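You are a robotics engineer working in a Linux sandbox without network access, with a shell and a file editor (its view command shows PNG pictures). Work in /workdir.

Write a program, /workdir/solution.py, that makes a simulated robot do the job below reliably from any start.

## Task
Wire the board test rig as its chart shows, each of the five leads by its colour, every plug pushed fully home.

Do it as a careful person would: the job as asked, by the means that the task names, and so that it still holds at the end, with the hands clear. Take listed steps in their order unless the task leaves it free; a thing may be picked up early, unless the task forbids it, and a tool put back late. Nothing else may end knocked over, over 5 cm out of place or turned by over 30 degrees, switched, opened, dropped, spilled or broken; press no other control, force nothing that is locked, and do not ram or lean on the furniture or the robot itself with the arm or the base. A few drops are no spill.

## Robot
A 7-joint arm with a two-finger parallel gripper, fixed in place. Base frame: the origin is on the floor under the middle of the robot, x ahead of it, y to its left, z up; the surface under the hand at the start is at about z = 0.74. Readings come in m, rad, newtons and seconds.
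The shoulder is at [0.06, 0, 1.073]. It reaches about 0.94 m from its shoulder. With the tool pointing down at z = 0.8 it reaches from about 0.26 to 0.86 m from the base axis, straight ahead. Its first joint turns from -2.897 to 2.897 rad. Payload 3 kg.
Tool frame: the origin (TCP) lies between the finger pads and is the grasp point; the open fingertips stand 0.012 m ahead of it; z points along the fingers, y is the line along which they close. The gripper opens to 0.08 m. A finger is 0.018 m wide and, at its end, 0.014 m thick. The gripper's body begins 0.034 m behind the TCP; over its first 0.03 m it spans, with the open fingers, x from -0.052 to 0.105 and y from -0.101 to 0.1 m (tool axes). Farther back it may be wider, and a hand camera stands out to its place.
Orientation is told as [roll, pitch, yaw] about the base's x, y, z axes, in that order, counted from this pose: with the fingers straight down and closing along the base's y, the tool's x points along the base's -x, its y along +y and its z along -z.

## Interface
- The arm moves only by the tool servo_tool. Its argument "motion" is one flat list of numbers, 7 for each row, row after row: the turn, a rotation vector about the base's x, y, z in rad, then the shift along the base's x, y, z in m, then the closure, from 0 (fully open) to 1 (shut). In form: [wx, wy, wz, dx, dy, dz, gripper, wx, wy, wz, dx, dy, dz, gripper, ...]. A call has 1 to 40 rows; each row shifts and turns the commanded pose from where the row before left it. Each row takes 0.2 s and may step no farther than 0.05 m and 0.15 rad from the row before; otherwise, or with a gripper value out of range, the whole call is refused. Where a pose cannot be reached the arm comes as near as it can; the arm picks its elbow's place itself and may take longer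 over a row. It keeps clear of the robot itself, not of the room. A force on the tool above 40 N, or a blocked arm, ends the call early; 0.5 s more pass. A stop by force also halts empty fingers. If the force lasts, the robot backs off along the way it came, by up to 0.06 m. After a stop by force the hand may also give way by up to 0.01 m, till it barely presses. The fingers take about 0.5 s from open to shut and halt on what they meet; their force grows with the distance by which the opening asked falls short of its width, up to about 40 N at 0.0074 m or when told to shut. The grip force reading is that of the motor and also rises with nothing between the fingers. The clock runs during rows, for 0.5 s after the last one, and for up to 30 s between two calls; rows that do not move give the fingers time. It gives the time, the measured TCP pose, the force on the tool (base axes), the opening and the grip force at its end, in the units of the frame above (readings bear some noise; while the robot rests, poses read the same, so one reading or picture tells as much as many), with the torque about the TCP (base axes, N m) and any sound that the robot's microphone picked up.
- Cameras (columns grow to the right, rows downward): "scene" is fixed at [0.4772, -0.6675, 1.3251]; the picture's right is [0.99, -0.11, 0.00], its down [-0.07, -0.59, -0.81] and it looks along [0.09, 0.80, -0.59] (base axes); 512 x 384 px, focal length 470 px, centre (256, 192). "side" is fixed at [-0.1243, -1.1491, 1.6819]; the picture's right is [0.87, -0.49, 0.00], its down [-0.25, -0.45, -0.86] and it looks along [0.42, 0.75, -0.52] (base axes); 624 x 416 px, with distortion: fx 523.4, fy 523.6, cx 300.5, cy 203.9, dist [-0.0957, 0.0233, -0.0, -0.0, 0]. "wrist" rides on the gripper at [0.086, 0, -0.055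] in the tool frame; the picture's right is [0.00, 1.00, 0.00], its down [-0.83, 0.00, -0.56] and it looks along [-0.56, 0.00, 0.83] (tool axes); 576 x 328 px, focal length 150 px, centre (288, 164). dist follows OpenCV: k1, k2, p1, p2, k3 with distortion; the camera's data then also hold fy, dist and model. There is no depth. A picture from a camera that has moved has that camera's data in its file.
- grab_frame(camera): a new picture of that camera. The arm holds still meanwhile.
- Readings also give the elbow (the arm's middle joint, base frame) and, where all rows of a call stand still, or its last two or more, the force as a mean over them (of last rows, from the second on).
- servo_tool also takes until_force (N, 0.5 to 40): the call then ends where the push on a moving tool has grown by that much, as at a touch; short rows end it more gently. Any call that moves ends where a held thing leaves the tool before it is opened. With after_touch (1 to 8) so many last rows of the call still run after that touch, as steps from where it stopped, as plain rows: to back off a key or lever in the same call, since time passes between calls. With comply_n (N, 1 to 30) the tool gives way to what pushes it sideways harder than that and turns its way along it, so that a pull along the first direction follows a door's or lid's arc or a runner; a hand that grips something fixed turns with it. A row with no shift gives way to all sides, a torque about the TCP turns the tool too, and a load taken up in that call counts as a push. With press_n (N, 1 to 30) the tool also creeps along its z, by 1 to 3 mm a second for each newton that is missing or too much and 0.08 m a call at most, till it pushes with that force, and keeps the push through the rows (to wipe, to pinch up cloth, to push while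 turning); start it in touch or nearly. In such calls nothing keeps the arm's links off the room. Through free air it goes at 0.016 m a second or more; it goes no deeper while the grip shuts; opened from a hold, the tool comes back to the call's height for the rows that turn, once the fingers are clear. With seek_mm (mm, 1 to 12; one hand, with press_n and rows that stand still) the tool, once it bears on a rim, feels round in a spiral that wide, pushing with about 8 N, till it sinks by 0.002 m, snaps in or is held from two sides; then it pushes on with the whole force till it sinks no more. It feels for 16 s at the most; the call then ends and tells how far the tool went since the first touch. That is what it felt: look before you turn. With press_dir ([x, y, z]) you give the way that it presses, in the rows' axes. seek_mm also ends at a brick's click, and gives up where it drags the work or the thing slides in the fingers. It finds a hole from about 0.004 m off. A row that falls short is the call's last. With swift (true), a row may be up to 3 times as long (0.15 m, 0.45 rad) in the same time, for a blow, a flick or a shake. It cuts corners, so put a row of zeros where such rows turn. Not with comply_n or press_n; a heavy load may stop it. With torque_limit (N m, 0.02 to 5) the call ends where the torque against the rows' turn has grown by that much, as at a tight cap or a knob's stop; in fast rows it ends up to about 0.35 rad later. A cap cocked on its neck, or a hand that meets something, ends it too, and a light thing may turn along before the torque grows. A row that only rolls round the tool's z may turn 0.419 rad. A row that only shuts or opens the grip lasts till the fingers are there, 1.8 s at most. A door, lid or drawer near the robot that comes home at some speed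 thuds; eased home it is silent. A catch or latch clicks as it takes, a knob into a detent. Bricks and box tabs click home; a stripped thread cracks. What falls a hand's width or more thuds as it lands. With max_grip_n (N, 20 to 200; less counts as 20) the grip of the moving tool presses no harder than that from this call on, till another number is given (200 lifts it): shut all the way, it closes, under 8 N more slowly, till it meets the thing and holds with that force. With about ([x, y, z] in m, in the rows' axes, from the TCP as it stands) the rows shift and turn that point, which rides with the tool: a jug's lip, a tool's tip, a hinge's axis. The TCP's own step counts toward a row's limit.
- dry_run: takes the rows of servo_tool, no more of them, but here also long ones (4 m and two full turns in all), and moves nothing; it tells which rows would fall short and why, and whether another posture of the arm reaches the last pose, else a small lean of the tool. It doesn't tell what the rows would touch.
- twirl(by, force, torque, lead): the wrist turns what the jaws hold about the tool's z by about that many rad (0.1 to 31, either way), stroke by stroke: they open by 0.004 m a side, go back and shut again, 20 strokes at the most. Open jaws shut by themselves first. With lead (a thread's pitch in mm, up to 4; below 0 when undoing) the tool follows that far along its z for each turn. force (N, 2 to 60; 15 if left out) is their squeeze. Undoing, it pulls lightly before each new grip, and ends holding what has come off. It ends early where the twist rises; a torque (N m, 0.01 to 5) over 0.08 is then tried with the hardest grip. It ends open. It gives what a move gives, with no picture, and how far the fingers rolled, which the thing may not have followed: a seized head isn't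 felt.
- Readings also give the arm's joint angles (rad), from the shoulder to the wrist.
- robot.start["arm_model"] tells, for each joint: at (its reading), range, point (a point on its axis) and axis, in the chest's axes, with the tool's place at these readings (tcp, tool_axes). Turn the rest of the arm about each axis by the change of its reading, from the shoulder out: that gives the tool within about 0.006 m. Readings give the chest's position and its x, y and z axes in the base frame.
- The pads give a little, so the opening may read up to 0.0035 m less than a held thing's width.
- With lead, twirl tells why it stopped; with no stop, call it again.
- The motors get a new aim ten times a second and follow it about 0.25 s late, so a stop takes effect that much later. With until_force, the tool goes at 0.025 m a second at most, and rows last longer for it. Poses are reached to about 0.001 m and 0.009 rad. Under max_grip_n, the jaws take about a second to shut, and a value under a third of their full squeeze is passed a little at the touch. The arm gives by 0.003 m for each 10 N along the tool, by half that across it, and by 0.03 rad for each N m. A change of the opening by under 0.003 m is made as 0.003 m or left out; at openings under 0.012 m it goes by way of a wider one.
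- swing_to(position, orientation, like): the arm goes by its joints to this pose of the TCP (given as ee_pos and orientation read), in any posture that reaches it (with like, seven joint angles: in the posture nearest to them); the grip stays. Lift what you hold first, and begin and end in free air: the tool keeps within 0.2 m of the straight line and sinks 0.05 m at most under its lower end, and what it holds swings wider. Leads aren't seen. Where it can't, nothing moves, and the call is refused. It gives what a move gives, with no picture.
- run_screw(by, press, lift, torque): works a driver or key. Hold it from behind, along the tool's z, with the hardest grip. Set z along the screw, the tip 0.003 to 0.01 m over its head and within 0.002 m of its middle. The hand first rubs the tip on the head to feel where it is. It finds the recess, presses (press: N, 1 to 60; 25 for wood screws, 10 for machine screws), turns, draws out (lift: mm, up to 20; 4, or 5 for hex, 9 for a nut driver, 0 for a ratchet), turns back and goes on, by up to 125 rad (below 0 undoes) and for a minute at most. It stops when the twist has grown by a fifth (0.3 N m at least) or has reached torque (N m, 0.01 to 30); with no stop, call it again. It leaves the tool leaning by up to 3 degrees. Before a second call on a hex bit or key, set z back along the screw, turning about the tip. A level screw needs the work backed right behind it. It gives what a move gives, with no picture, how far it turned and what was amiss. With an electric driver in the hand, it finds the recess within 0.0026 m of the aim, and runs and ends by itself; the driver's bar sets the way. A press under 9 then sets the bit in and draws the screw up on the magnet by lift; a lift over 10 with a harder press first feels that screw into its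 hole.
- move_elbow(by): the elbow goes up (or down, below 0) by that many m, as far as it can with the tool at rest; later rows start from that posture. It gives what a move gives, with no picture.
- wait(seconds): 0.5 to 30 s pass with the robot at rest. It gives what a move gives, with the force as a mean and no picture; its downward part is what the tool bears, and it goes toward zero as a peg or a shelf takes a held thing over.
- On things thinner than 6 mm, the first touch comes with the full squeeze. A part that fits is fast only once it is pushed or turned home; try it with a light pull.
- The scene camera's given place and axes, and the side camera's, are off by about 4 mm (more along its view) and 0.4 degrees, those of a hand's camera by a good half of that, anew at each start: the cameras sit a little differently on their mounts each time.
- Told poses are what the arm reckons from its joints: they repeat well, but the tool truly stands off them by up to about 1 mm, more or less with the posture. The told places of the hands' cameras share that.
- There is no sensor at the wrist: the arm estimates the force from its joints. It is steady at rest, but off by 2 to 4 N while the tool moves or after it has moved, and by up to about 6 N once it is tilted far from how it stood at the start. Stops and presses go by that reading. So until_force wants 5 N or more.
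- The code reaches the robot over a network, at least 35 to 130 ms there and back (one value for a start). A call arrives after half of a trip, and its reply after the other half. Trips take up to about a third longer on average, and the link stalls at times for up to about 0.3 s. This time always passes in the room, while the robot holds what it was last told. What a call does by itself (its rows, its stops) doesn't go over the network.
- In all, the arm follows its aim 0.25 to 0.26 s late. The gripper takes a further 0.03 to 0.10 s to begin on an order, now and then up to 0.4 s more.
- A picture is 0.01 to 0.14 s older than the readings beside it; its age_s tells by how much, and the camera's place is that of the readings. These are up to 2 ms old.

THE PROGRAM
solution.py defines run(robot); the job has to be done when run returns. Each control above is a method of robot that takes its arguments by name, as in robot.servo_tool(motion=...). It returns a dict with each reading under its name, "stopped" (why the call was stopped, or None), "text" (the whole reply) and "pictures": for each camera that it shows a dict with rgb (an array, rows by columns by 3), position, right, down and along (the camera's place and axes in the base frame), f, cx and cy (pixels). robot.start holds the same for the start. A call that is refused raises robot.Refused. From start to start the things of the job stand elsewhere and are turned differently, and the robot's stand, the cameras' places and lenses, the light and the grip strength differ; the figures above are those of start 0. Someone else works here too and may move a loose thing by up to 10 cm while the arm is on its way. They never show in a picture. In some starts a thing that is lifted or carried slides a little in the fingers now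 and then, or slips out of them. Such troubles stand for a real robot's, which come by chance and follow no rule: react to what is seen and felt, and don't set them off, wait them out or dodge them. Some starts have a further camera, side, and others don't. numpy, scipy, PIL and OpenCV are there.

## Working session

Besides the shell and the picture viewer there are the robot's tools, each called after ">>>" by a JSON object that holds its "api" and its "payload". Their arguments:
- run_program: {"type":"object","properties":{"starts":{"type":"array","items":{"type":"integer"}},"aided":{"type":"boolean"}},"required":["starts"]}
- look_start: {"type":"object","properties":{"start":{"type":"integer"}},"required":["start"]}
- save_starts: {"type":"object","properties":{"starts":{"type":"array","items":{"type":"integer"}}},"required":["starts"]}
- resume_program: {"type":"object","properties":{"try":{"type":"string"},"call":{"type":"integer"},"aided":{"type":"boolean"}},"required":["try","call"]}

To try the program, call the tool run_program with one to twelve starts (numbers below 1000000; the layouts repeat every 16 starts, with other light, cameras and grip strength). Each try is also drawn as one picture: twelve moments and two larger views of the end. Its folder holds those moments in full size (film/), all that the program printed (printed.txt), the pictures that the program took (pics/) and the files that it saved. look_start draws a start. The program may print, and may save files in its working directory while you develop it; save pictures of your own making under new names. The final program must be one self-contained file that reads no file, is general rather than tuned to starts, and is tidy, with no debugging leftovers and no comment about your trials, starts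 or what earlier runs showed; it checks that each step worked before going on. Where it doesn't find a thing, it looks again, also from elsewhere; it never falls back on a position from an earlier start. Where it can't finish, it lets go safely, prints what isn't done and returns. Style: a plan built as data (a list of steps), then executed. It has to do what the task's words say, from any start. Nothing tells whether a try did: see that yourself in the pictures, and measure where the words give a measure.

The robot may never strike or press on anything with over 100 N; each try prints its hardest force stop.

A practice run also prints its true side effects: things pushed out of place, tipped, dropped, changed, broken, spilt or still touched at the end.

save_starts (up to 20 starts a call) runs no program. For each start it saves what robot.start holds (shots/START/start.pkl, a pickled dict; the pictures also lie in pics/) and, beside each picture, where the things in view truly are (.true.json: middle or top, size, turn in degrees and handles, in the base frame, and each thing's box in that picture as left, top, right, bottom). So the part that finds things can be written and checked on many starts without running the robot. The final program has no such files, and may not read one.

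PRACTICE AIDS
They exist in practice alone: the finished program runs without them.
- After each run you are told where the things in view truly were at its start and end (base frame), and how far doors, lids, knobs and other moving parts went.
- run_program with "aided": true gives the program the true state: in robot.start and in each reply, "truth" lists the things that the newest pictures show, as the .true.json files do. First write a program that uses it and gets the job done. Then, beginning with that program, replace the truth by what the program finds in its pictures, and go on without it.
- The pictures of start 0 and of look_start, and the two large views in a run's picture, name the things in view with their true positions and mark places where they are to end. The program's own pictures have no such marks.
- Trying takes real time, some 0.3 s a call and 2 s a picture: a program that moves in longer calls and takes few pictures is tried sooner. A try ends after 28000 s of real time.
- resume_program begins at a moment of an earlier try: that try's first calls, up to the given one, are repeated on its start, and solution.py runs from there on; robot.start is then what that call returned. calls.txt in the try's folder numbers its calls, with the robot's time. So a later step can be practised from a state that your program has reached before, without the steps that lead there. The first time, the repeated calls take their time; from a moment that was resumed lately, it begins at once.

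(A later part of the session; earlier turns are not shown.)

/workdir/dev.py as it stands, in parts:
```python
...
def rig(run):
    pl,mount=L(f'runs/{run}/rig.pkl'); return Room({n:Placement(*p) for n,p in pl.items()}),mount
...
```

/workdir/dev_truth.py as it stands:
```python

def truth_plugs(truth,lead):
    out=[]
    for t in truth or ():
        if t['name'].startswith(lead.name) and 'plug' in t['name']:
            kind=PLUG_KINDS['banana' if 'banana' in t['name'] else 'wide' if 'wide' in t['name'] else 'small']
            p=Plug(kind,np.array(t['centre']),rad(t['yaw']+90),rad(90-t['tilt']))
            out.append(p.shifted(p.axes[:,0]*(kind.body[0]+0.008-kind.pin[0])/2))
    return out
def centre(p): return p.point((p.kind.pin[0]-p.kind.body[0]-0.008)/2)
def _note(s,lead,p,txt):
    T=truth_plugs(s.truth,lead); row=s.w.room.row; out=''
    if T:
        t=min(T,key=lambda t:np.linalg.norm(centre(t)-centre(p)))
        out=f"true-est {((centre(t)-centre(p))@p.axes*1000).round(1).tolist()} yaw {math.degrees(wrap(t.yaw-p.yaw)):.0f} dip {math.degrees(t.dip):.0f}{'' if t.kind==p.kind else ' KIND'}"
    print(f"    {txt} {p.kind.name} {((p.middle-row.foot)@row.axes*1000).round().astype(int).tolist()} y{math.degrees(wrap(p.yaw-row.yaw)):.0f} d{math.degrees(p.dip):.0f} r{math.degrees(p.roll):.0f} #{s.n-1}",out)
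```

```bash
cd /workdir && cat > chk.py <<'EOF'
import sys,numpy as np
# usage: chk.py "start: x y z; ..." in the order red,red,yellow,yellow,black,black,white wide,white small,blue wide,blue small (mm)
T={'-':(684,378,766),'+':(684,302,766),'A':(683,219,787),'COM':(683,190,787),'BAT+':(691,78,779),'BAT-':(691,40,779),'USB':(662,-12,753),'OUT':(673,-113,753),'IN':(672,-157,753),'5V':(673,-235,754)}
for arg in sys.argv[1:]:
    name,rest=arg.split(':'); P=np.array([[float(x) for x in p.split()] for p in rest.split(';')])
    lab=[]
    for k,(a,b) in enumerate((('+','A'),('BAT+','COM'),('-','BAT-'))):
        lab+=[a,b] if P[2*k,2]<P[2*k+1,2] else [b,a]
    lab+=['5V','IN','OUT','USB']
    Q=np.array([T[l] for l in lab],float); best=None
    for yaw in (0,45):
        c,s=np.cos(np.radians(yaw)),np.sin(np.radians(yaw)); R=np.array([[c,-s,0],[s,c,0],[0,0,1]])
        d=P@R-Q; up=Q[:,2]>770; off=np.array([d[up,0].mean(),d[:,1].mean(),0]); d-=off
        if best is None or abs(d).sum()<abs(best).sum(): best=d
    print(name,'out:',' '.join(f"{l} {(d[2] if T[l][2]>770 else -d[0]):.1f}" for l,d in zip(lab,best)),'| max side %.1f'%abs(best[:,1]).max())
EOF
python3 chk.py "100:434 603 787;376 662 766;455 582 787;539 509 779;322 716 766;566 482 779;748 274 754;692 329 753;661 360 753;583 424 753" "101:469 638 787;411 697 766;490 617 787;575 544 779;358 751 766;602 517 779;783 309 754;728 364 753;697 396 753;619 459 753" "102:469 567 787;412 627 766;490 547 787;575 473 779;602 446 779;358 680 766;783 238 754;728 293 753;697 325 753;618 389 753" "103:683 169 787;684 252 766;683 140 787;691 28 779;691 -10 779;684 328 766;672 -285 753;672 -207 753;673 -163 753;662 -62 753" "104:684 152 766;683 69 787;683 40 787;691 -72 779;691 -110 779;684 228 766;673 -385 754;672 -307 753;673 -263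 753;662 -162 753"
python3 - <<'EOF'
from dev import *
import glob,os
for r in sorted(glob.glob('runs/02[2-8]_start*')):
    r=os.path.basename(r)
    try: room,mount=rig(r)
    except Exception: continue
    fs=sorted(glob.glob(f'runs/{r}/v*.pkl'))[-25:]
    seen={}
    for f in fs:
        for t in L(f)['truth'] or ():
            if 'usb plug' in t['name']: seen[t['name']]=t
    o=[(n,round(t['yaw']-math.degrees(room.row.yaw)+90)%360) for n,t in seen.items()]
    print(r,[x for x in o if 20<x[1]<340], end=' ; ')
EOF
```

```text
100 out: A 0.0 + 0.2 COM 0.0 BAT+ 0.0 - 0.2 BAT- 0.0 5V 0.5 IN 0.2 OUT 1.2 USB 0.1 | max side 0.7
101 out: A 0.0 + 0.5 COM 0.0 BAT+ 0.0 - -0.2 BAT- 0.0 5V 0.8 IN -0.2 OUT 0.1 USB -0.3 | max side 1.0
102 out: A 0.0 + -0.7 COM 0.0 BAT+ 0.0 BAT- 0.0 - 0.0 5V 1.0 IN 0.0 OUT 0.3 USB -0.1 | max side 0.5
103 out: A 0.0 + -0.0 COM 0.0 BAT+ 0.0 BAT- 0.0 - -0.0 5V 1.0 IN -0.0 OUT -0.0 USB -0.0 | max side 0.0
104 out: + -0.0 A 0.0 COM 0.0 BAT+ 0.0 BAT- 0.0 - -0.0 5V -0.0 IN -0.0 OUT -0.0 USB -0.0 | max side 0.0
022_start10 [('white small usb plug', 135)] ; 022_start11 [] ; 022_start12 [] ; 022_start13 [] ; 022_start14 [] ; 022_start9 [] ; 023_start15 [] ; 023_start23 [] ; 023_start24 [] ; 023_start29 [] ; 023_start35 [] ; 023_start42 [('blue small usb plug', 261)] ; 024_start48 [] ; 024_start49 [] ; 024_start51 [] ; 024_start55 [('white wide usb plug', 64), ('white small usb plug', 64), ('blue wide usb plug', 75), ('blue small usb plug', 75)] ; 024_start56 [] ; 024_start57 [('white wide usb plug', 78), ('white small usb plug', 78), ('blue wide usb plug', 109), ('blue small usb plug', 109)] ; 024_start58 [('white wide usb plug', 100), ('white small usb plug', 100), ('blue wide usb plug', 106), ('blue small usb plug', 106)] ; 024_start60 [('white wide usb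 plug', 84), ('white small usb plug', 84), ('blue wide usb plug', 96), ('blue small usb plug', 96)] ; 024_start61 [('white wide usb plug', 66), ('white small usb plug', 66), ('blue wide usb plug', 71)] ; 024_start63 [('blue wide usb plug', 180), ('blue small usb plug', 181)] ; 025_start64 [] ; 025_start73 [] ; 025_start74 [] ; 025_start79 [('blue wide usb plug', 180), ('blue small usb plug', 180)] ; 026_start73 [] ; 027_start66 [] ; 027_start68 [] ; 027_start70 [] ; 027_start75 [] ; 027_start89 [] ; 028_start77 [] ; 028_start78 [] ; 028_start86 [] ; 028_start90 [] ; 028_start91 [] ; 
```

View /workdir/runs/029_start101/film.png

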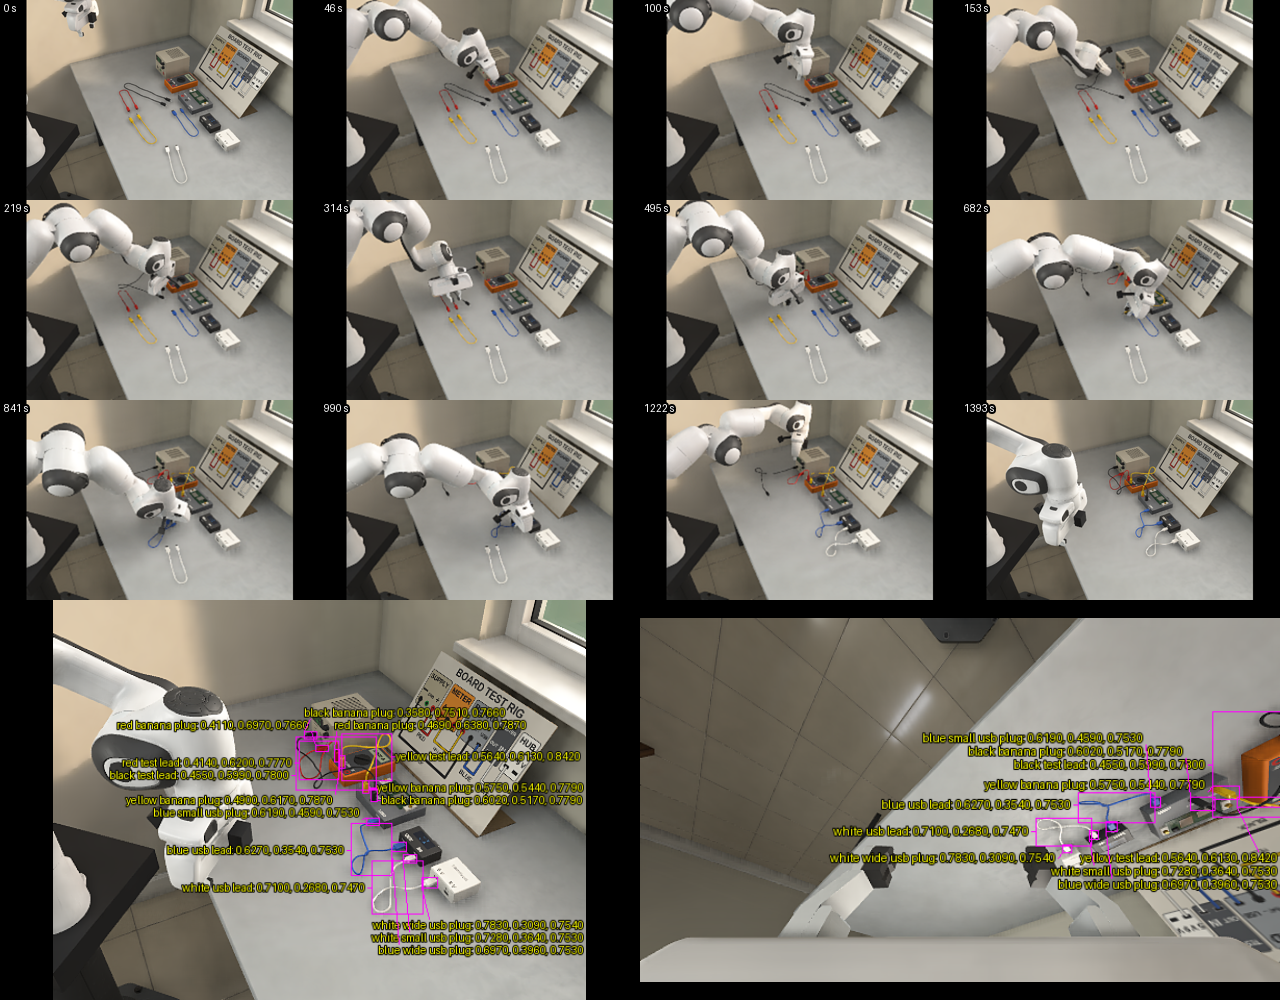

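```bash
cd /workdir && for r in 024_start63 025_start79; do echo $r; sed -n '/^connect blue/,/^connect white/p' runs/$r/printed.txt | grep 'push\|grip\|in hand' | cut -c1-140; done; cat runs/029_start103/calls.txt | awk 'NR%150==0'; python3 - <<'EOF'
import cv2,glob
fs=sorted(glob.glob('/workdir/runs/029_start103/pics/*_wrist.png'))
print(len(fs),fs[-14:])
ims=[cv2.imread(f)[:290] for f in fs[-12:]]
import numpy as np
cv2.imwrite('/workdir/v/m.png',np.vstack([np.hstack(ims[i:i+3]) for i in range(0,12,3)]))
EOF
```

```text
024_start63
    grip 0.0152 27.8
    in hand 0.0152 OUT sw -0 wide [-19, -303, 14] y-0 d0 r0 #122 true-est [-0.6, -0.3, 0.1] yaw 0 dip 0
    push 9.9:0 7.6:3 6.2:8 4.3:11 0.3:9 -0.3:15 -0.4:22 | side [-0.3 -0.3] [3. 4.]
    push -0.0:6 -0.1:15 -0.3:25 -0.3:28 | side [-0.5  0.2] [5. 9.]
    grip 0.003 28.3
    grip 0.0029 28.1
    grip 0.0029 28.0
    grip 0.0122 27.8
    in hand 0.0122 USB sw -0 small [-25, -203, 13] y-0 d0 r0 #152 true-est [0.7, -0.8, 0.9] yaw -179 dip 0
    push 8.0:2 6.3:6 4.8:12 0.9:10 0.8:19 0.8:23 | side [-0.4 -0.9] [2. 5.]
    push 0.8:9 0.6:19 0.4:28 | side [-0.5 -0. ] [4. 8.]
    grip 0.0152 28.6
    in hand 0.0152 OUT sw -0 wide [-20, -302, 14] y1 d0 r0 #229 true-est [0.3, -1.0, 0.9] yaw -180 dip 0
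    push 10.7:-0 8.3:3 6.6:6 4.9:10 1.2:7 -0.0:13 -0.1:20 -0.1:23 | side [-0.2 -1.2] [3. 6.]
    push -0.1:9 -0.3:15 -0.8:25 -0.9:28 | side [-0.3 -0.4] [5. 8.]
025_start79
    grip 0.0021 42.4
    grip 0.0 32.4
    grip 0.0021 41.7
    grip 0.0151 42.0
    grip 0.0151 42.3
    in hand 0.0151 OUT sw -0 wide [-19, -304, 13] y0 d0 r0 #196 true-est [-0.7, -0.3, 2.0] yaw 180 dip 5
    push 9.4:2 7.5:2 6.2:8 4.3:12 3.2:18 -0.3:13 -0.5:20 -0.5:24 | side [-0.1 -0.8] [3. 3.]
    push 0.0:9 -0.2:19 -0.3:29 | side [-0.5  0.1] [6. 9.]
    grip 0.012 41.8
    in hand 0.012 USB sw -0 small [-26, -202, 14] y0 d0 r0 #205 true-est [1.5, -1.0, 1.1] yaw 180 dip 0
    push 7.8:1 7.7:11 7.6:22 | side [0.1 0.3] [1. 8.]
    push 7.5:3 6.3:8 4.5:11 0.9:11 0.8:21 | side [-0.2  0.4] [ 0. 10.]
    push 0.8:11 0.6:21 0.5:27 | side [-0.4  0.3] [2. 8.]
150 190.9 s grab_frame
300 368.3 s servo_tool
450 563.2 s servo_tool
600 735.7 s servo_tool
750 924.8 s dry_run
900 1085.7 s servo_tool
1050 1254.4 s servo_tool
1200 1410.4 s servo_tool
1350 1557.6 s servo_tool
1500 1707.5 s servo_tool
1650 1859.4 s servo_tool
188 ['/workdir/runs/029_start103/pics/872_wrist.png', '/workdir/runs/029_start103/pics/876_wrist.png', '/workdir/runs/029_start103/pics/883_wrist.png', '/workdir/runs/029_start103/pics/921_wrist.png', '/workdir/runs/029_start103/pics/925_wrist.png', '/workdir/runs/029_start103/pics/929_wrist.png', '/workdir/runs/029_start103/pics/934_wrist.png', '/workdir/runs/029_start103/pics/938_wrist.png', '/workdir/runs/029_start103/pics/942_wrist.png', '/workdir/runs/029_start103/pics/946_wrist.png', '/workdir/runs/029_start103/pics/952_wrist.png', '/workdir/runs/029_start103/pics/989_wrist.png', '/workdir/runs/029_start103/pics/993_wrist.png', '/workdir/runs/029_start103/pics/997_wrist.png']
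```

View /workdir/v/m.png

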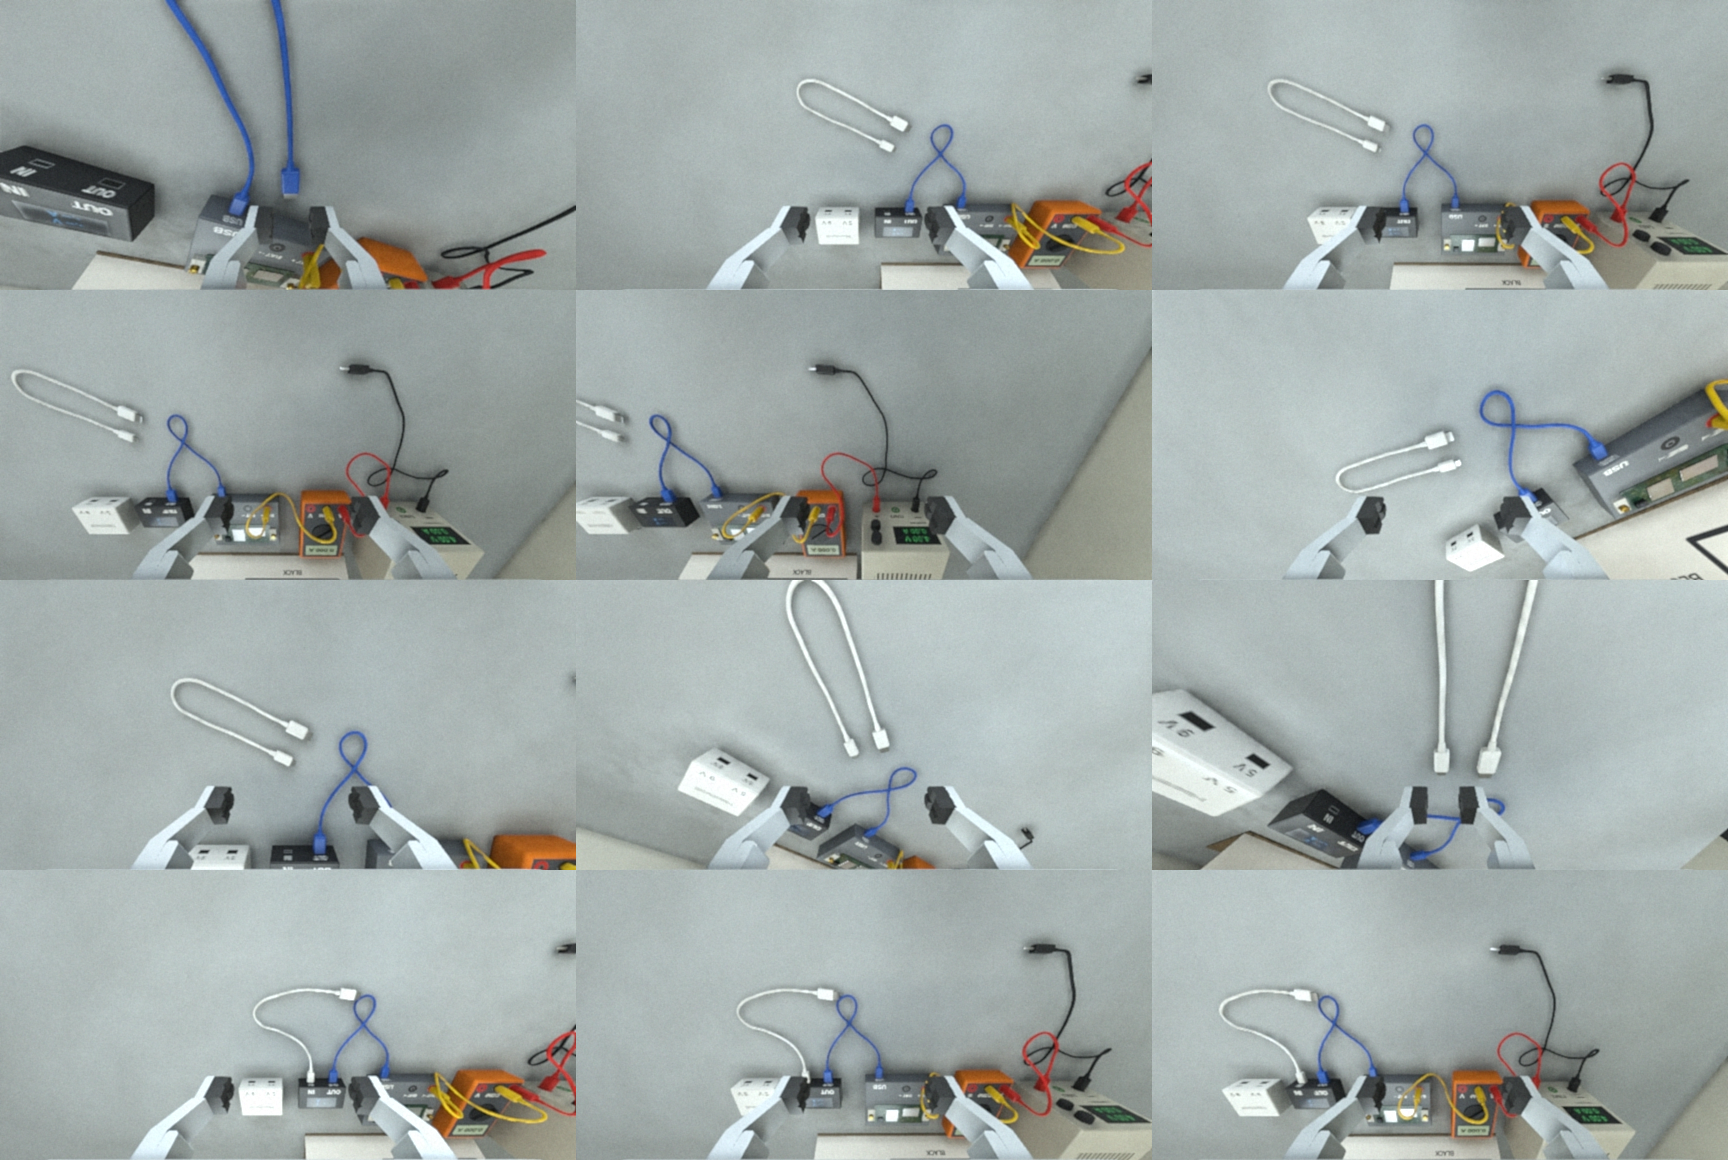

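>>> {"api": "run_program", "payload": {"starts": [105,106,107,108,109], "aided": false}}

```text
start 105: the program ran to its end; ended at 1507 s after 1239 calls; force stops 1, the hardest at 40 N; side effects: none; picture: runs/030_start105/film.png
truly, at the start (base frame, m): red test lead middle [0.56, 0.336, 0.744]; red banana plug middle [0.523, 0.244, 0.746], turned 162.0 degrees; red banana plug middle [0.491, 0.281, 0.746], turned 117.0 degrees; yellow test lead middle [0.482, -0.093, 0.743]; yellow banana plug middle [0.482, 0.012, 0.746], turned -11.0 degrees; yellow banana plug middle [0.523, 0.003, 0.746], turned -11.0 degrees; black test lead middle [0.605, 0.244, 0.743]; black banana plug middle [0.581, 0.096, 0.746], turned 174.0 degrees; black banana plug middle [0.623, 0.092, 0.746], turned 179.0 degrees; white usb lead middle [0.51, -0.247, 0.742]; white wide usb plug middle [0.509, -0.15, 0.744], turned -12.0 degrees; white small usb plug middle [0.55, -0.159, 0.744], turned -12.0 degrees; blue usb lead middle [0.655, -0.328, 0.742]; blue wide usb plug middle [0.608, -0.239, 0.744], turned 19.0 degrees; blue small usb plug middle [0.648, -0.226, 0.744], turned 19.0 degrees
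truly, at the end (base frame, m): red test lead middle [0.621, 0.199, 0.793]; red banana plug middle [0.684, 0.252, 0.766], turned -90.0 degrees; red banana plug middle [0.683, 0.169, 0.787], turned 98.0 degrees; yellow test lead middle [0.732, 0.086, 0.84]; yellow banana plug middle [0.683, 0.14, 0.787], turned -137.0 degrees; yellow banana plug middle [0.691, 0.028, 0.779], turned 89.0 degrees; black test lead middle [0.636, 0.155, 0.774]; black banana plug middle [0.691, -0.01, 0.779], turned 90.0 degrees; black banana plug middle [0.684, 0.328, 0.766], turned -90.0 degrees; white usb lead middle [0.592, -0.262, 0.747]; white wide usb plug middle [0.673, -0.285, 0.754], turned -90.0 degrees; white small usb plug middle [0.672, -0.207, 0.753], turned -90.0 degrees; blue usb lead middle [0.586, -0.128, 0.747]; blue wide usb plug middle [0.673, -0.163, 0.753], turned -90.0 degrees; blue small usb plug middle [0.662, -0.062, 0.753], turned -90.0 degrees
All ten plugs are home.

start 106: the program ran to its end; ended at 2224 s after 1924 calls; force stops 0; side effects: none; picture: runs/030_start106/film.png
truly, at the start (base frame, m): red test lead middle [0.248, 0.453, 0.743]; red banana plug middle [0.317, 0.38, 0.746], turned -125.0 degrees; red banana plug middle [0.341, 0.415, 0.746], turned -125.0 degrees; yellow test lead middle [0.469, 0.328, 0.744]; yellow banana plug middle [0.412, 0.418, 0.746], turned 5.0 degrees; yellow banana plug middle [0.454, 0.422, 0.746], turned 5.0 degrees; black test lead middle [0.278, 0.632, 0.742]; black banana plug middle [0.386, 0.525, 0.746], turned -127.0 degrees; black banana plug middle [0.411, 0.558, 0.746], turned -127.0 degrees; white usb lead middle [0.568, 0.225, 0.742]; white wide usb plug middle [0.478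, 0.262, 0.744], turned 55.0 degrees; white small usb plug middle [0.503, 0.296, 0.744], turned 55.0 degrees; blue usb lead middle [0.622, 0.324, 0.742]; blue wide usb plug middle [0.525, 0.355, 0.744], turned 61.0 degrees; blue small usb plug middle [0.546, 0.391, 0.744], turned 61.0 degrees
truly, at the end (base frame, m): red test lead middle [0.346, 0.621, 0.773]; red banana plug middle [0.399, 0.638, 0.787], turned 136.0 degrees; red banana plug middle [0.341, 0.697, 0.766], turned -45.0 degrees; yellow test lead middle [0.432, 0.585, 0.795]; yellow banana plug middle [0.419, 0.617, 0.789], turned 1.0 degrees; yellow banana plug middle [0.504, 0.544, 0.779], turned 136.0 degrees; black test lead middle [0.383, 0.61, 0.779]; black banana plug middle [0.287, 0.751, 0.766], turned -45.0 degrees; black banana plug middle [0.531, 0.517, 0.779], turned 135.0 degrees; white usb lead middle [0.624, 0.275, 0.747]; white wide usb plug middle [0.713, 0.309, 0.754], turned -45.0 degrees; white small usb plug middle [0.657, 0.364, 0.753], turned -45.0 degrees; blue usb lead middle [0.538, 0.359, 0.747]; blue wide usb plug middle [0.626, 0.395, 0.753], turned -45.0 degrees; blue small usb plug middle [0.547, 0.46, 0.753], turned -45.0 degrees
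Trouble in step ('connect', 'yellow', 1, 0): the plug is no longer where it was
Trouble in step ('connect', 'yellow', 1, 0): the plug did not go in
Trouble in step ('connect', 'yellow', 1, 0): the plug is no longer where it was
Trouble in step ('connect', 'yellow', 1, 0): the plug is no longer where it was
Trouble in step ('connect', 'yellow', 1, 0): the plug did not go in
All ten plugs are home.

start 107: the program ran to its end; ended at 1586 s after 1287 calls; force stops 0; side effects: none; picture: runs/030_start107/film.png
truly, at the start (base frame, m): red test lead middle [0.327, 0.63, 0.743]; red banana plug middle [0.36, 0.535, 0.746], turned -149.0 degrees; red banana plug middle [0.396, 0.557, 0.746], turned -149.0 degrees; yellow test lead middle [0.538, 0.321, 0.743]; yellow banana plug middle [0.482, 0.41, 0.746], turned 21.0 degrees; yellow banana plug middle [0.521, 0.425, 0.746], turned 21.0 degrees; black test lead middle [0.365, 0.615, 0.745]; black banana plug middle [0.476, 0.515, 0.746], turned -123.0 degrees; black banana plug middle [0.499, 0.55, 0.746], turned -123.0 degrees; white usb lead middle [0.646, 0.198, 0.742]; white wide usb plug middle [0.593, 0.279, 0.744], turned 20.0 degrees; white small usb plug middle [0.633, 0.294, 0.744], turned 20.0 degrees; blue usb lead middle [0.676, 0.302, 0.742]; blue wide usb plug middle [0.599, 0.369, 0.744], turned 37.0 degrees; blue small usb plug middle [0.633, 0.394, 0.744], turned 37.0 degrees
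truly, at the end (base frame, m): red test lead middle [0.413, 0.62, 0.776]; red banana plug middle [0.469, 0.638, 0.787], turned 136.0 degrees; red banana plug middle [0.411, 0.697, 0.766], turned -45.0 degrees; yellow test lead middle [0.563, 0.612, 0.844]; yellow banana plug middle [0.49, 0.618, 0.787], turned -91.0 degrees; yellow banana plug middle [0.575, 0.544, 0.779], turned 136.0 degrees; black test lead middle [0.455, 0.584, 0.797]; black banana plug middle [0.358, 0.751, 0.766], turned -45.0 degrees; black banana plug middle [0.602, 0.517, 0.779], turned 135.0 degrees; white usb lead middle [0.701, 0.271, 0.746]; white wide usb plug middle [0.783, 0.309, 0.753], turned -45.0 degrees; white small usb plug middle [0.728, 0.364, 0.753], turned -44.0 degrees; blue usb lead middle [0.65, 0.363, 0.746]; blue wide usb plug middle [0.697, 0.395, 0.753], turned -45.0 degrees; blue small usb plug middle [0.618, 0.46, 0.753], turned -44.0 degrees
Trouble in step ('connect', 'black', 0): the plug slipped out of the fingers
Trouble in step ('inspect', 'tester'): the arm fell short of its goal
All ten plugs are home.

start 108: the program ran to its end; ended at 5948 s after 13072 calls; force stops 0; side effects: none; picture: runs/030_start108/film.png
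truly, at the start (base frame, m): red test lead middle [0.409, 0.25, 0.743]; red banana plug middle [0.386, 0.152, 0.746], turned 179.0 degrees; red banana plug middle [0.428, 0.151, 0.746], turned 179.0 degrees; yellow test lead middle [0.387, -0.031, 0.743]; yellow banana plug middle [0.385, 0.074, 0.746], turned -10.0 degrees; yellow banana plug middle [0.426, 0.067, 0.746], turned -10.0 degrees; black test lead middle [0.619, 0.289, 0.742]; black banana plug middle [0.557, 0.161, 0.746], turned 145.0 degrees; black banana plug middle [0.591, 0.137, 0.746], turned 145.0 degrees; white usb lead middle [0.599, -0.107, 0.742]; white wide usb plug middle [0.588, -0.01, 0.744], turned -6.0 degrees; white small usb plug middle [0.63, -0.015, 0.744], turned -6.0 degrees; blue usb lead middle [0.643, -0.294, 0.742]; blue wide usb plug middle [0.611, -0.197, 0.744], turned 6.0 degrees; blue small usb plug middle [0.653, -0.193, 0.744], turned 6.0 degrees
truly, at the end (base frame, m): red test lead middle [0.624, 0.248, 0.787]; red banana plug middle [0.683, 0.219, 0.787], turned 92.0 degrees; red banana plug middle [0.684, 0.302, 0.766], turned -90.0 degrees; yellow test lead middle [0.733, 0.136, 0.841]; yellow banana plug middle [0.683, 0.19, 0.787], turned -134.0 degrees; yellow banana plug middle [0.691, 0.078, 0.779], turned 90.0 degrees; black test lead middle [0.577, 0.401, 0.752]; black banana plug middle [0.684, 0.378, 0.766], turned -90.0 degrees; black banana plug middle [0.684, 0.333, 0.753], turned 167.0 degrees; white usb lead middle [0.554, -0.217, 0.765]; white wide usb plug middle [0.673, -0.235, 0.754], turned -90.0 degrees; white small usb plug middle [0.465, -0.119, 0.752], turned -121.0 degrees; blue usb lead middle [0.575, -0.1, 0.744]; blue wide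 usb plug middle [0.601, -0.145, 0.745], turned -124.0 degrees; blue small usb plug middle [0.662, -0.012, 0.753], turned -90.0 degrees
ep ('inspect', 'hub'): there is no way to the plug
Trouble in step ('inspect', 'hub'): there is no way to the plug
Trouble in step ('inspect', 'tester'): there is no way to the plug
Trouble in step ('inspect', 'tester'): there is no way to the plug
Trouble in step ('inspect', 'tester'): there is no way to the plug
Trouble in step ('inspect', 'tester'): there is no way to the plug
Trouble in step ('inspect', 'board'): there is no way to the plug
Trouble in step ('inspect', 'board'): there is no way to the plug
Trouble in step ('inspect', 'board'): there is no way to the plug
Trouble in step ('inspect', 'board'): there is no way to the plug
Trouble in step ('inspect', 'meter'): there is no way to the plug
Trouble in step ('inspect', 'meter'): there is no way to the plug
Trouble in step ('inspect', 'meter'): there is no way to the plug
Trouble in step ('inspect', 'meter'): there is no way to the plug
Trouble in step ('connect', 'black', 0, 1): there is no way to look over the bench
Trouble in step ('connect', 'black', 0, 1): there is no way to look over the bench
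Trouble in step ('connect', 'black', 0, 1): there is no way to look over the bench
Trouble in step ('connect', 'black', 0, 1): there is no way to look over the bench
Trouble in step ('inspect', 'hub'): there is no way to the plug
Trouble in step ('inspect', 'hub'): there is no way to the plug
Trouble in step ('inspect', 'hub'): there is no way to the plug
Trouble in step ('inspect', 'hub'): there is no way to the plug
Trouble in step ('inspect', 'tester'): there is no way to the plug
Trouble in step ('inspect', 'tester'): there is no way to the plug
Trouble in step ('inspect', 'tester'): there is no way to the plug
Trouble in step ('inspect', 'tester'): there is no way to the plug
Trouble in step ('inspect', 'board'): there is no way to the plug
Trouble in step ('inspect', 'board'): there is no way to the plug
Trouble in step ('inspect', 'board'): there is no way to the plug
Trouble in step ('inspect', 'board'): there is no way to the plug
Trouble in step ('inspect', 'meter'): there is no way to the plug
Trouble in step ('inspect', 'meter'): there is no way to the plug
Trouble in step ('inspect', 'meter'): there is no way to the plug
Trouble in step ('inspect', 'meter'): there is no way to the plug
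Not done: black lead in board BAT-; red lead in meter A; yellow lead in meter COM; yellow lead in board BAT+; blue lead in board USB; blue lead in tester OUT; white lead in tester IN; white lead in hub 5V

start 109: the program ran to its end; ended at 1451 s after 1243 calls; force stops 0; side effects: none; picture: runs/030_start109/film.png
truly, at the start (base frame, m): red test lead middle [0.235, 0.513, 0.743]; red banana plug middle [0.295, 0.433, 0.746], turned -131.0 degrees; red banana plug middle [0.322, 0.464, 0.746], turned -131.0 degrees; yellow test lead middle [0.464, 0.331, 0.743]; yellow banana plug middle [0.365, 0.365, 0.746], turned 59.0 degrees; yellow banana plug middle [0.386, 0.401, 0.746], turned 59.0 degrees; black test lead middle [0.387, 0.651, 0.742]; black banana plug middle [0.463, 0.534, 0.746], turned -159.0 degrees; black banana plug middle [0.503, 0.549, 0.746], turned -160.0 degrees; white usb lead middle [0.597, 0.248, 0.742]; white wide usb plug middle [0.543, 0.329, 0.744], turned 21.0 degrees; white small usb plug middle [0.582, 0.343, 0.744], turned 21.0 degrees; blue usb lead middle [0.738, 0.279, 0.742]; blue wide usb plug middle [0.648, 0.326, 0.744], turned 50.0 degrees; blue small usb plug middle [0.676, 0.358, 0.744], turned 50.0 degrees
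truly, at the end (base frame, m): red test lead middle [0.376, 0.654, 0.779]; red banana plug middle [0.434, 0.673, 0.787], turned 135.0 degrees; red banana plug middle [0.376, 0.733, 0.766], turned -45.0 degrees; yellow test lead middle [0.529, 0.655, 0.828]; yellow banana plug middle [0.455, 0.653, 0.787], turned -91.0 degrees; yellow banana plug middle [0.54, 0.579, 0.779], turned 135.0 degrees; black test lead middle [0.417, 0.621, 0.775]; black banana plug middle [0.567, 0.553, 0.779], turned 135.0 degrees; black banana plug middle [0.322, 0.786, 0.766], turned -45.0 degrees; white usb lead middle [0.661, 0.31, 0.747]; white wide usb plug middle [0.748, 0.345, 0.754], turned -45.0 degrees; white small usb plug middle [0.692, 0.4, 0.753], turned -45.0 degrees; blue usb lead middle [0.578, 0.394, 0.746]; blue wide usb plug middle [0.662, 0.431, 0.752], turned -45.0 degrees; blue small usb plug middle [0.583, 0.495, 0.753], turned -44.0 degrees
All ten plugs are home.
```

```bash
cd /workdir && uniq -c runs/030_start108/printed.txt | head -30; awk '{print $4}' runs/030_start108/calls.txt | uniq -c | awk '{n+=$1; print n,$0}' | awk '$2>12' | head -20
```

```text
      1 Trouble in step ('draw_out', 'black', (-130, -50, 0)): the lead snagged
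      1 Trouble in step ('set_aside', 'black', (-220, 90, 0)): the fingers closed on nothing
      2 Trouble in step ('connect', 'white', 0, 1): the fingers did not get down beside the plug
      1 Trouble in step ('connect', 'white', 0, 1): the plug does not stay where it can be taken
      1 Trouble in step ('connect', 'white', 0, 1): the arm fell short of its goal
      4 Trouble in step ('inspect', 'hub'): there is no way to the plug
      4 Trouble in step ('inspect', 'tester'): there is no way to the plug
      4 Trouble in step ('inspect', 'board'): there is no way to the plug
      4 Trouble in step ('inspect', 'meter'): there is no way to the plug
      1 Trouble in step ('inspect', 'supply'): there is no way to the plug
      1 Trouble in step ('inspect', 'supply'): stopped in row 14: the force on the tool changed by as much as was asked; the commanded pose now lies on the row's line, as far along as the tool got
      4 Trouble in step ('connect', 'black', 0, 1): there is no way to look over the bench
      4 Trouble in step ('inspect', 'hub'): there is no way to the plug
      4 Trouble in step ('inspect', 'tester'): there is no way to the plug
      4 Trouble in step ('inspect', 'board'): there is no way to the plug
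      4 Trouble in step ('inspect', 'meter'): there is no way to the plug
      4 Trouble in step ('draw_out', 'black', (-130, -50, 0)): there is no way to look over the bench
      4 Trouble in step ('set_aside', 'black', (-220, 90, 0)): there is no way to look over the bench
      4 Trouble in step ('connect', 'white', 0, 1): there is no way to look over the bench
      4 Trouble in step ('inspect', 'hub'): there is no way to the plug
      4 Trouble in step ('inspect', 'tester'): there is no way to the plug
      4 Trouble in step ('inspect', 'board'): there is no way to the plug
      4 Trouble in step ('inspect', 'meter'): there is no way to the plug
      4 Trouble in step ('connect', 'black', 0, 1): there is no way to look over the bench
      4 Trouble in step ('inspect', 'hub'): there is no way to the plug
      4 Trouble in step ('inspect', 'tester'): there is no way to the plug
      4 Trouble in step ('inspect', 'board'): there is no way to the plug
      4 Trouble in step ('inspect', 'meter'): there is no way to the plug
      4 Trouble in step ('draw_out', 'black', (-130, -50, 0)): there is no way to look over the bench
      4 Trouble in step ('set_aside', 'black', (-220, 90, 0)): there is no way to look over the bench
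258      26 servo_tool
301      13 servo_tool
408      25 servo_tool
481      28 servo_tool
573      15 servo_tool
726      31 servo_tool
798      25 servo_tool
865      22 servo_tool
934      22 servo_tool
978      14 servo_tool
1024      13 servo_tool
1094      23 servo_tool
1207      13 servo_tool
2033      21 dry_run
2072      21 dry_run
2111      21 dry_run
2150      21 dry_run
2189      21 dry_run
2228      21 dry_run
2267      21 dry_run
```

View /workdir/runs/030_start108/film.png

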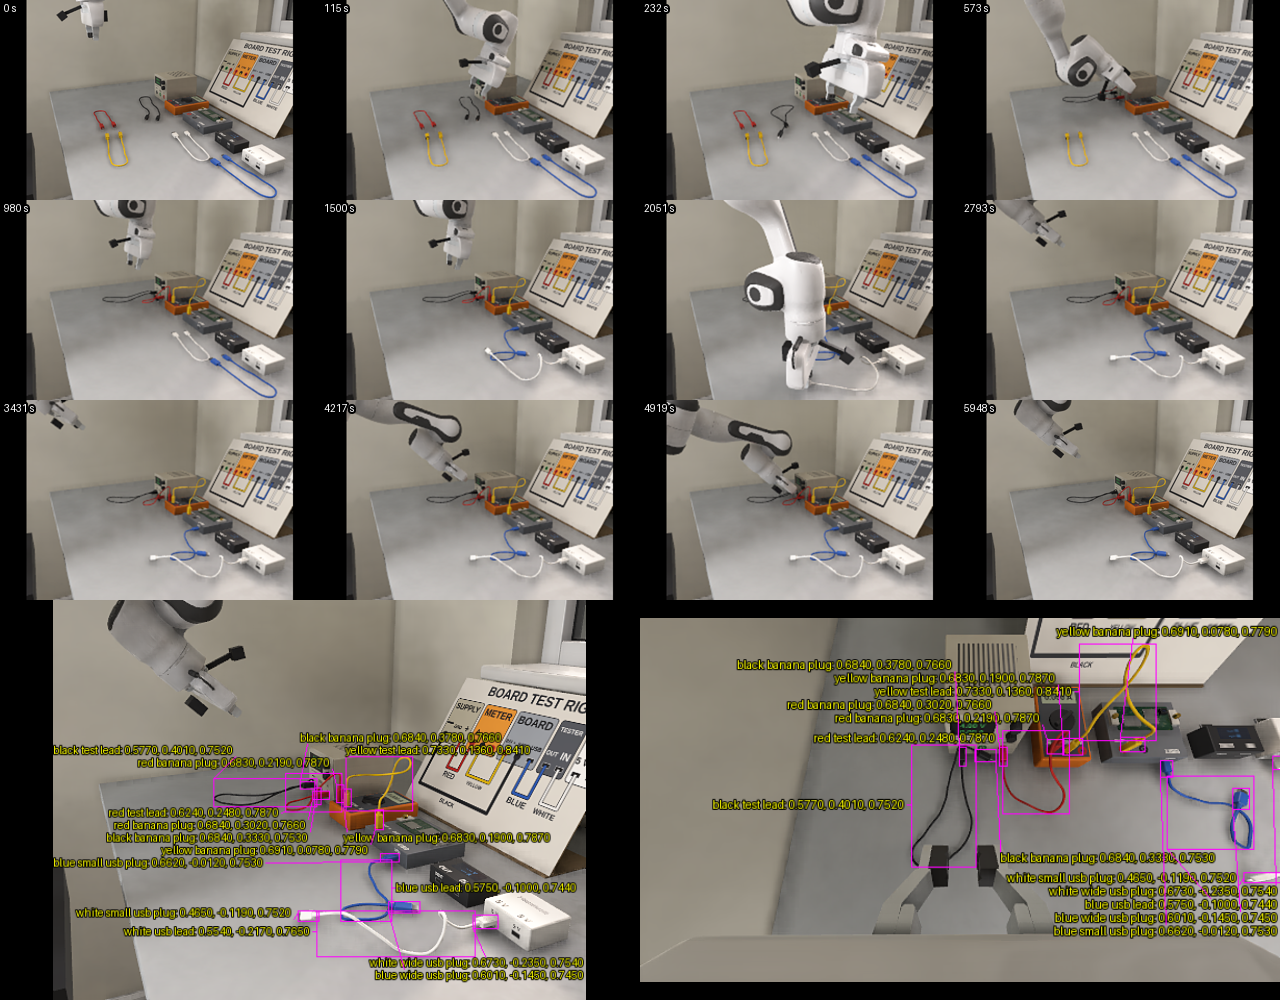

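```bash
cd /workdir && cat > pv.py <<'EOF'
# pv.py RUN list [a b] | pv.py RUN cols n...   (pictures of a try of the final build)
import sys,glob,json,cv2,numpy as np,math
run=sys.argv[1]
T={int(l.split()[0]):float(l.split()[1]) for l in open(f'runs/{run}/calls.txt') if l[0].isdigit()}
ks=sorted(int(f.split('/')[-1].split('_')[0]) for f in glob.glob(f'runs/{run}/pics/*_wrist.png'))
if sys.argv[2]=='list':
    a,b=(int(sys.argv[3]),int(sys.argv[4])) if len(sys.argv)>3 else (0,10**9)
    last=None
    for k in ks:
        if a<=k<=b:
            j=json.load(open(f'runs/{run}/pics/{k:03d}_wrist.json'))
            p=j['position']; r=j['right']
            if last is not None and k-last>12: print()
            print(f"{k}({T.get(k,0):.0f}s z{p[2]:.2f} y{math.degrees(math.atan2(r[1],r[0]))-90:.0f})",end=' '); last=k
else:
    cols=int(sys.argv[2]); ims=[]
    for k in sys.argv[3:]:
        im=cv2.imread(f'runs/{run}/pics/{int(k):03d}_wrist.png')[:290].copy(); cv2.putText(im,k,(3,18),0,0.6,(0,255,0),2); ims.append(im)
    while len(ims)%cols: ims.append(ims[0]*0)
    cv2.imwrite('v/m.png',np.vstack([np.hstack(ims[i:i+cols]) for i in range(0,len(ims),cols)]))
EOF
python3 pv.py 030_start108 list 100 2300 | cut -c1-330; grep -n swing_to runs/030_start108/calls.txt | head -20
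```

```text
101(120s z1.00 y0) 105(124s z1.00 y0) 110(129s z0.92 y-45) 115(135s z0.94 y0) 119(138s z0.92 y45) 125(152s z0.85 y55) 
151(182s z1.00 y0) 155(187s z1.00 y0) 159(192s z1.00 y0) 164(196s z1.00 y0) 169(201s z0.92 y-45) 173(209s z0.94 y-0) 177(216s z0.92 y45) 184(221s z0.90 y49) 
205(249s z1.00 y-0) 210(254s z1.00 y-0) 214(258s z1.00 y-0) 218(260s z1.00 y-0) 223(267s z0.92 y-45) 227(270s z0.94 y-0) 232(276s z0.92 y45) 236(292s z0.92 y-45) 240(296s z0.94 y0) 245(300s z0.92 y45) 251(310s z0.90 y81) 
296(368s z1.00 y0) 300(371s z1.00 y0) 304(375s z1.00 y0) 308(383s z1.00 y0) 313(395s z0.94 y-45) 317(398s z1.05 y-1) 321(402s z0.93 y44) 
352(436s z1.00 y-0) 356(442s z1.00 y-0) 360(448s z1.00 y-0) 364(452s z1.00 y-0) 369(457s z0.94 y-45) 373(462s z1.03 y-0) 377(466s z0.94 y45) 381(471s z1.00 y0) 386(486s z1.00 y0) 390(489s z1.00 y0) 394(493s z1.00 y0) 398(496s z0.92 y-45) 402(500s z0.94 y-0) 407(505s z0.92 y45) 413(516s z0.90 y89) 
454(573s z1.00 y-0) 458(576s z1.00 y-0) 462(579s z1.00 y-0) 466(582s z1.00 y-0) 470(586s z0.92 y-45) 474(590s z0.94 y-0) 479(595s z0.92 y45) 485(602s z0.90 y52) 
529(653s z1.00 y-0) 534(657s z1.00 y-0) 538(662s z1.00 y-0) 542(669s z1.00 y-0) 546(675s z0.94 y-45) 550(679s z1.02 y-0) 554(683s z0.94 y45) 558(685s z0.99 y-30) 563(690s z0.99 y-30) 567(694s z0.99 y30) 571(698s z0.99 y30) 575(706s z0.99 y-30) 579(713s z0.99 y-30) 583(716s z0.99 y40) 587(720s z0.99 y40) 592(724s z0.94 y-45) 599(
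628(767s z1.00 y-0) 632(772s z1.00 y-0) 636(776s z1.00 y-0) 640(787s z1.00 y-0) 644(792s z0.94 y-45) 648(796s z1.02 y-0) 652(802s z0.94 y45) 656(805s z0.99 y-30) 661(809s z0.99 y-30) 665(817s z0.99 y30) 669(822s z0.99 y30) 673(826s z0.99 y-30) 677(831s z0.99 y-30) 681(839s z0.99 y40) 685(842s z0.99 y40) 689(847s z0.94 y-45) 694(
782(960s z1.00 y0) 786(964s z1.00 y0) 790(968s z1.00 y0) 794(971s z1.00 y0) 798(976s z0.93 y-45) 802(981s z0.95 y0) 806(984s z0.93 y45) 813(992s z0.90 y-14) 
856(1046s z1.00 y-0) 860(1050s z1.00 y-0) 864(1055s z1.00 y-0) 868(1061s z1.00 y-0) 872(1064s z0.92 y-45) 876(1068s z0.97 y-0) 880(1072s z0.92 y45) 886(1082s z0.85 y-264) 
924(1130s z1.00 y-0) 928(1134s z1.00 y-0) 932(1138s z1.00 y-0) 936(1144s z1.00 y-0) 940(1147s z0.92 y-45) 944(1151s z0.94 y0) 948(1154s z0.92 y45) 955(1162s z0.85 y-200) 
994(1209s z1.00 y-0) 998(1214s z1.00 y-0) 1003(1222s z1.00 y-0) 1007(1226s z1.00 y-0) 1011(1229s z0.92 y-45) 1015(1235s z0.95 y-0) 1019(1240s z0.92 y45) 
1042(1267s z1.00 y-0) 1046(1274s z1.00 y-0) 1050(1278s z1.00 y-0) 1055(1282s z1.00 y-0) 1059(1287s z0.92 y-45) 1063(1290s z0.94 y-0) 1067(1293s z0.92 y45) 
1089(1325s z1.00 y0) 1093(1330s z1.00 y0) 1097(1335s z1.00 y0) 1101(1339s z1.00 y0) 1105(1343s z0.92 y-45) 1110(1346s z0.94 y0) 1114(1355s z0.92 y45) 1120(1362s z0.85 y82) 
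1157(1405s z1.00 y-0) 1161(1411s z1.00 y-0) 1165(1416s z1.00 y-0) 1170(1424s z1.00 y-0) 1174(1428s z0.92 y-45) 1178(1432s z0.94 y-0) 1182(1442s z0.92 y45) 1186(1446s z0.91 y-45) 1190(1450s z0.96 y-0) 1194(1452s z0.91 y45) 1198(1458s z0.92 y-46) 1202(1462s z0.97 y-1) 1206(1466s z0.92 y44) 
1229(1496s z1.00 y-0) 1233(1506s z1.00 y-0) 1237(1510s z1.00 y-0) 1241(1514s z1.00 y-0) 1245(1520s z0.92 y-45) 1249(1523s z0.94 y-0) 1253(1527s z0.92 y45) 
1278(1558s z1.00 y-0) 1282(1566s z1.00 y-0) 1286(1570s z1.00 y-0) 1290(1574s z1.00 y-0) 1295(1576s z0.92 y-45) 1299(1582s z0.94 y-0) 1303(1586s z0.92 y45) 1308(1596s z0.83 y-269) 
1330(1624s z1.00 y-0) 1334(1628s z1.00 y-0) 1338(1632s z1.00 y-0) 1342(1637s z1.00 y-0) 1346(1640s z0.92 y-45) 1350(1643s z0.94 y-0) 1354(1647s z0.92 y45) 1361(1664s z0.86 y-260) 
1377(1683s z1.00 y-0) 1381(1687s z1.00 y-0) 1385(1691s z1.00 y-0) 1389(1693s z1.00 y-0) 1393(1699s z0.92 y-45) 1397(1703s z0.94 y-0) 1401(1706s z0.92 y45) 1407(1716s z0.86 y-251) 
1427(1739s z1.00 y0) 1431(1748s z1.00 y0) 1435(1752s z1.00 y0) 1439(1756s z1.00 y0) 1443(1762s z0.92 y-45) 1447(1765s z0.94 y0) 1451(1769s z0.92 y45) 1457(1780s z0.85 y-235) 
1479(1814s z1.00 y0) 1483(1819s z1.00 y-0) 1487(1823s z1.00 y-0) 1491(1828s z1.00 y-0) 1495(1834s z0.92 y-45) 1500(1838s z0.94 y-0) 1504(1842s z0.92 y45) 1510(1853s z0.86 y-231) 
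1531(1882s z1.00 y-0) 1535(1886s z1.00 y-0) 1539(1890s z1.00 y-0) 1543(1898s z1.00 y-0) 1547(1901s z0.92 y-45) 1551(1904s z0.95 y-1) 1555(1908s z0.92 y45) 1561(1920s z0.86 y-221) 
1581(1945s z1.00 y-0) 1585(1954s z1.00 y-0) 1589(1958s z1.00 y-0) 1593(1962s z1.00 y-0) 1597(1963s z0.92 y-45) 1601(1971s z0.94 y-0) 1605(1974s z0.92 y45) 1611(1981s z0.86 y-205) 
1636(2021s z1.00 y-0) 1640(2030s z1.00 y-0) 1644(2034s z1.00 y-0) 1648(2038s z1.00 y-0) 1653(2045s z0.92 y-45) 1657(2048s z0.94 y-0) 1661(2051s z0.92 y45) 1667(2057s z0.86 y-209) 
1692(2094s z1.00 y0) 1696(2102s z1.00 y0) 1700(2106s z1.00 y-0) 1704(2110s z1.00 y0) 1708(2112s z0.92 y-45) 1712(2118s z0.94 y-0) 1716(2122s z0.92 y45) 1722(2127s z0.86 y-220) 
1750(2168s z1.00 y0) 1754(2172s z1.00 y0) 1758(2176s z1.00 y0) 1762(2182s z1.00 y0) 1766(2185s z0.92 y-45) 1770(2189s z0.94 y0) 1774(2192s z0.92 y45) 1780(2205s z0.86 y-235) 
1802(2232s z1.00 y0) 1806(2236s z1.00 y0) 1810(2241s z1.00 y0) 1814(2250s z1.00 y0) 1819(2254s z0.92 y-45) 1823(2259s z0.94 y-0) 1827(2262s z0.92 y45) 1833(2274s z0.86 y-235) 
1854(2304s z1.00 y0) 1858(2313s z1.00 y0) 1862(2317s z1.00 y0) 1866(2321s z1.00 y-0) 1870(2323s z0.92 y-45) 1874(2330s z0.94 y-0) 1878(2333s z0.92 y45) 1884(2339s z0.86 y-191) 
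1913(2377s z1.00 y-0) 1917(2381s z1.00 y-0) 1921(2385s z1.00 y-0) 1925(2386s z1.00 y-0) 1929(2392s z0.92 y-45) 1933(2396s z0.95 y-0) 1937(2400s z0.92 y45) 1943(2412s z0.85 y-219) 
1968(2443s z1.00 y-0) 1972(2447s z1.00 y-0) 1976(2453s z1.00 y-0) 1980(2456s z1.00 y-0) 1984(2459s z0.92 y-45) 1988(2464s z0.95 y-0) 1992(2474s z0.92 y45) 1998(2479s z0.88 y-238) 
2019(2486s z1.00 y-0) 2023(2487s z1.00 y-0) 2027(2487s z1.00 y-0) 2031(2488s z1.00 y-0) 2035(2491s z0.92 y-45) 2039(2492s z0.95 y-1) 2043(2494s z0.92 y45) 2049(2496s z0.89 y-216) 
311:311 391.1 s swing_to
576:576 708.4 s swing_to
981:981 1196.7 s swing_to
1027:1027 1251.3 s swing_to
1462:1462 1795.4 s swing_to
1566:1566 1929.9 s swing_to
1621:1621 2005.2 s swing_to
1678:1678 2079.6 s swing_to
1839:1839 2288.1 s swing_to
```

```bash
cd /workdir && python3 pv.py 030_start108 3 1015 1063 1110 1178 1249 1299 1350 1397 1447 1500 1551 1601 1657 1712 1770
```

```text
(no output)
```

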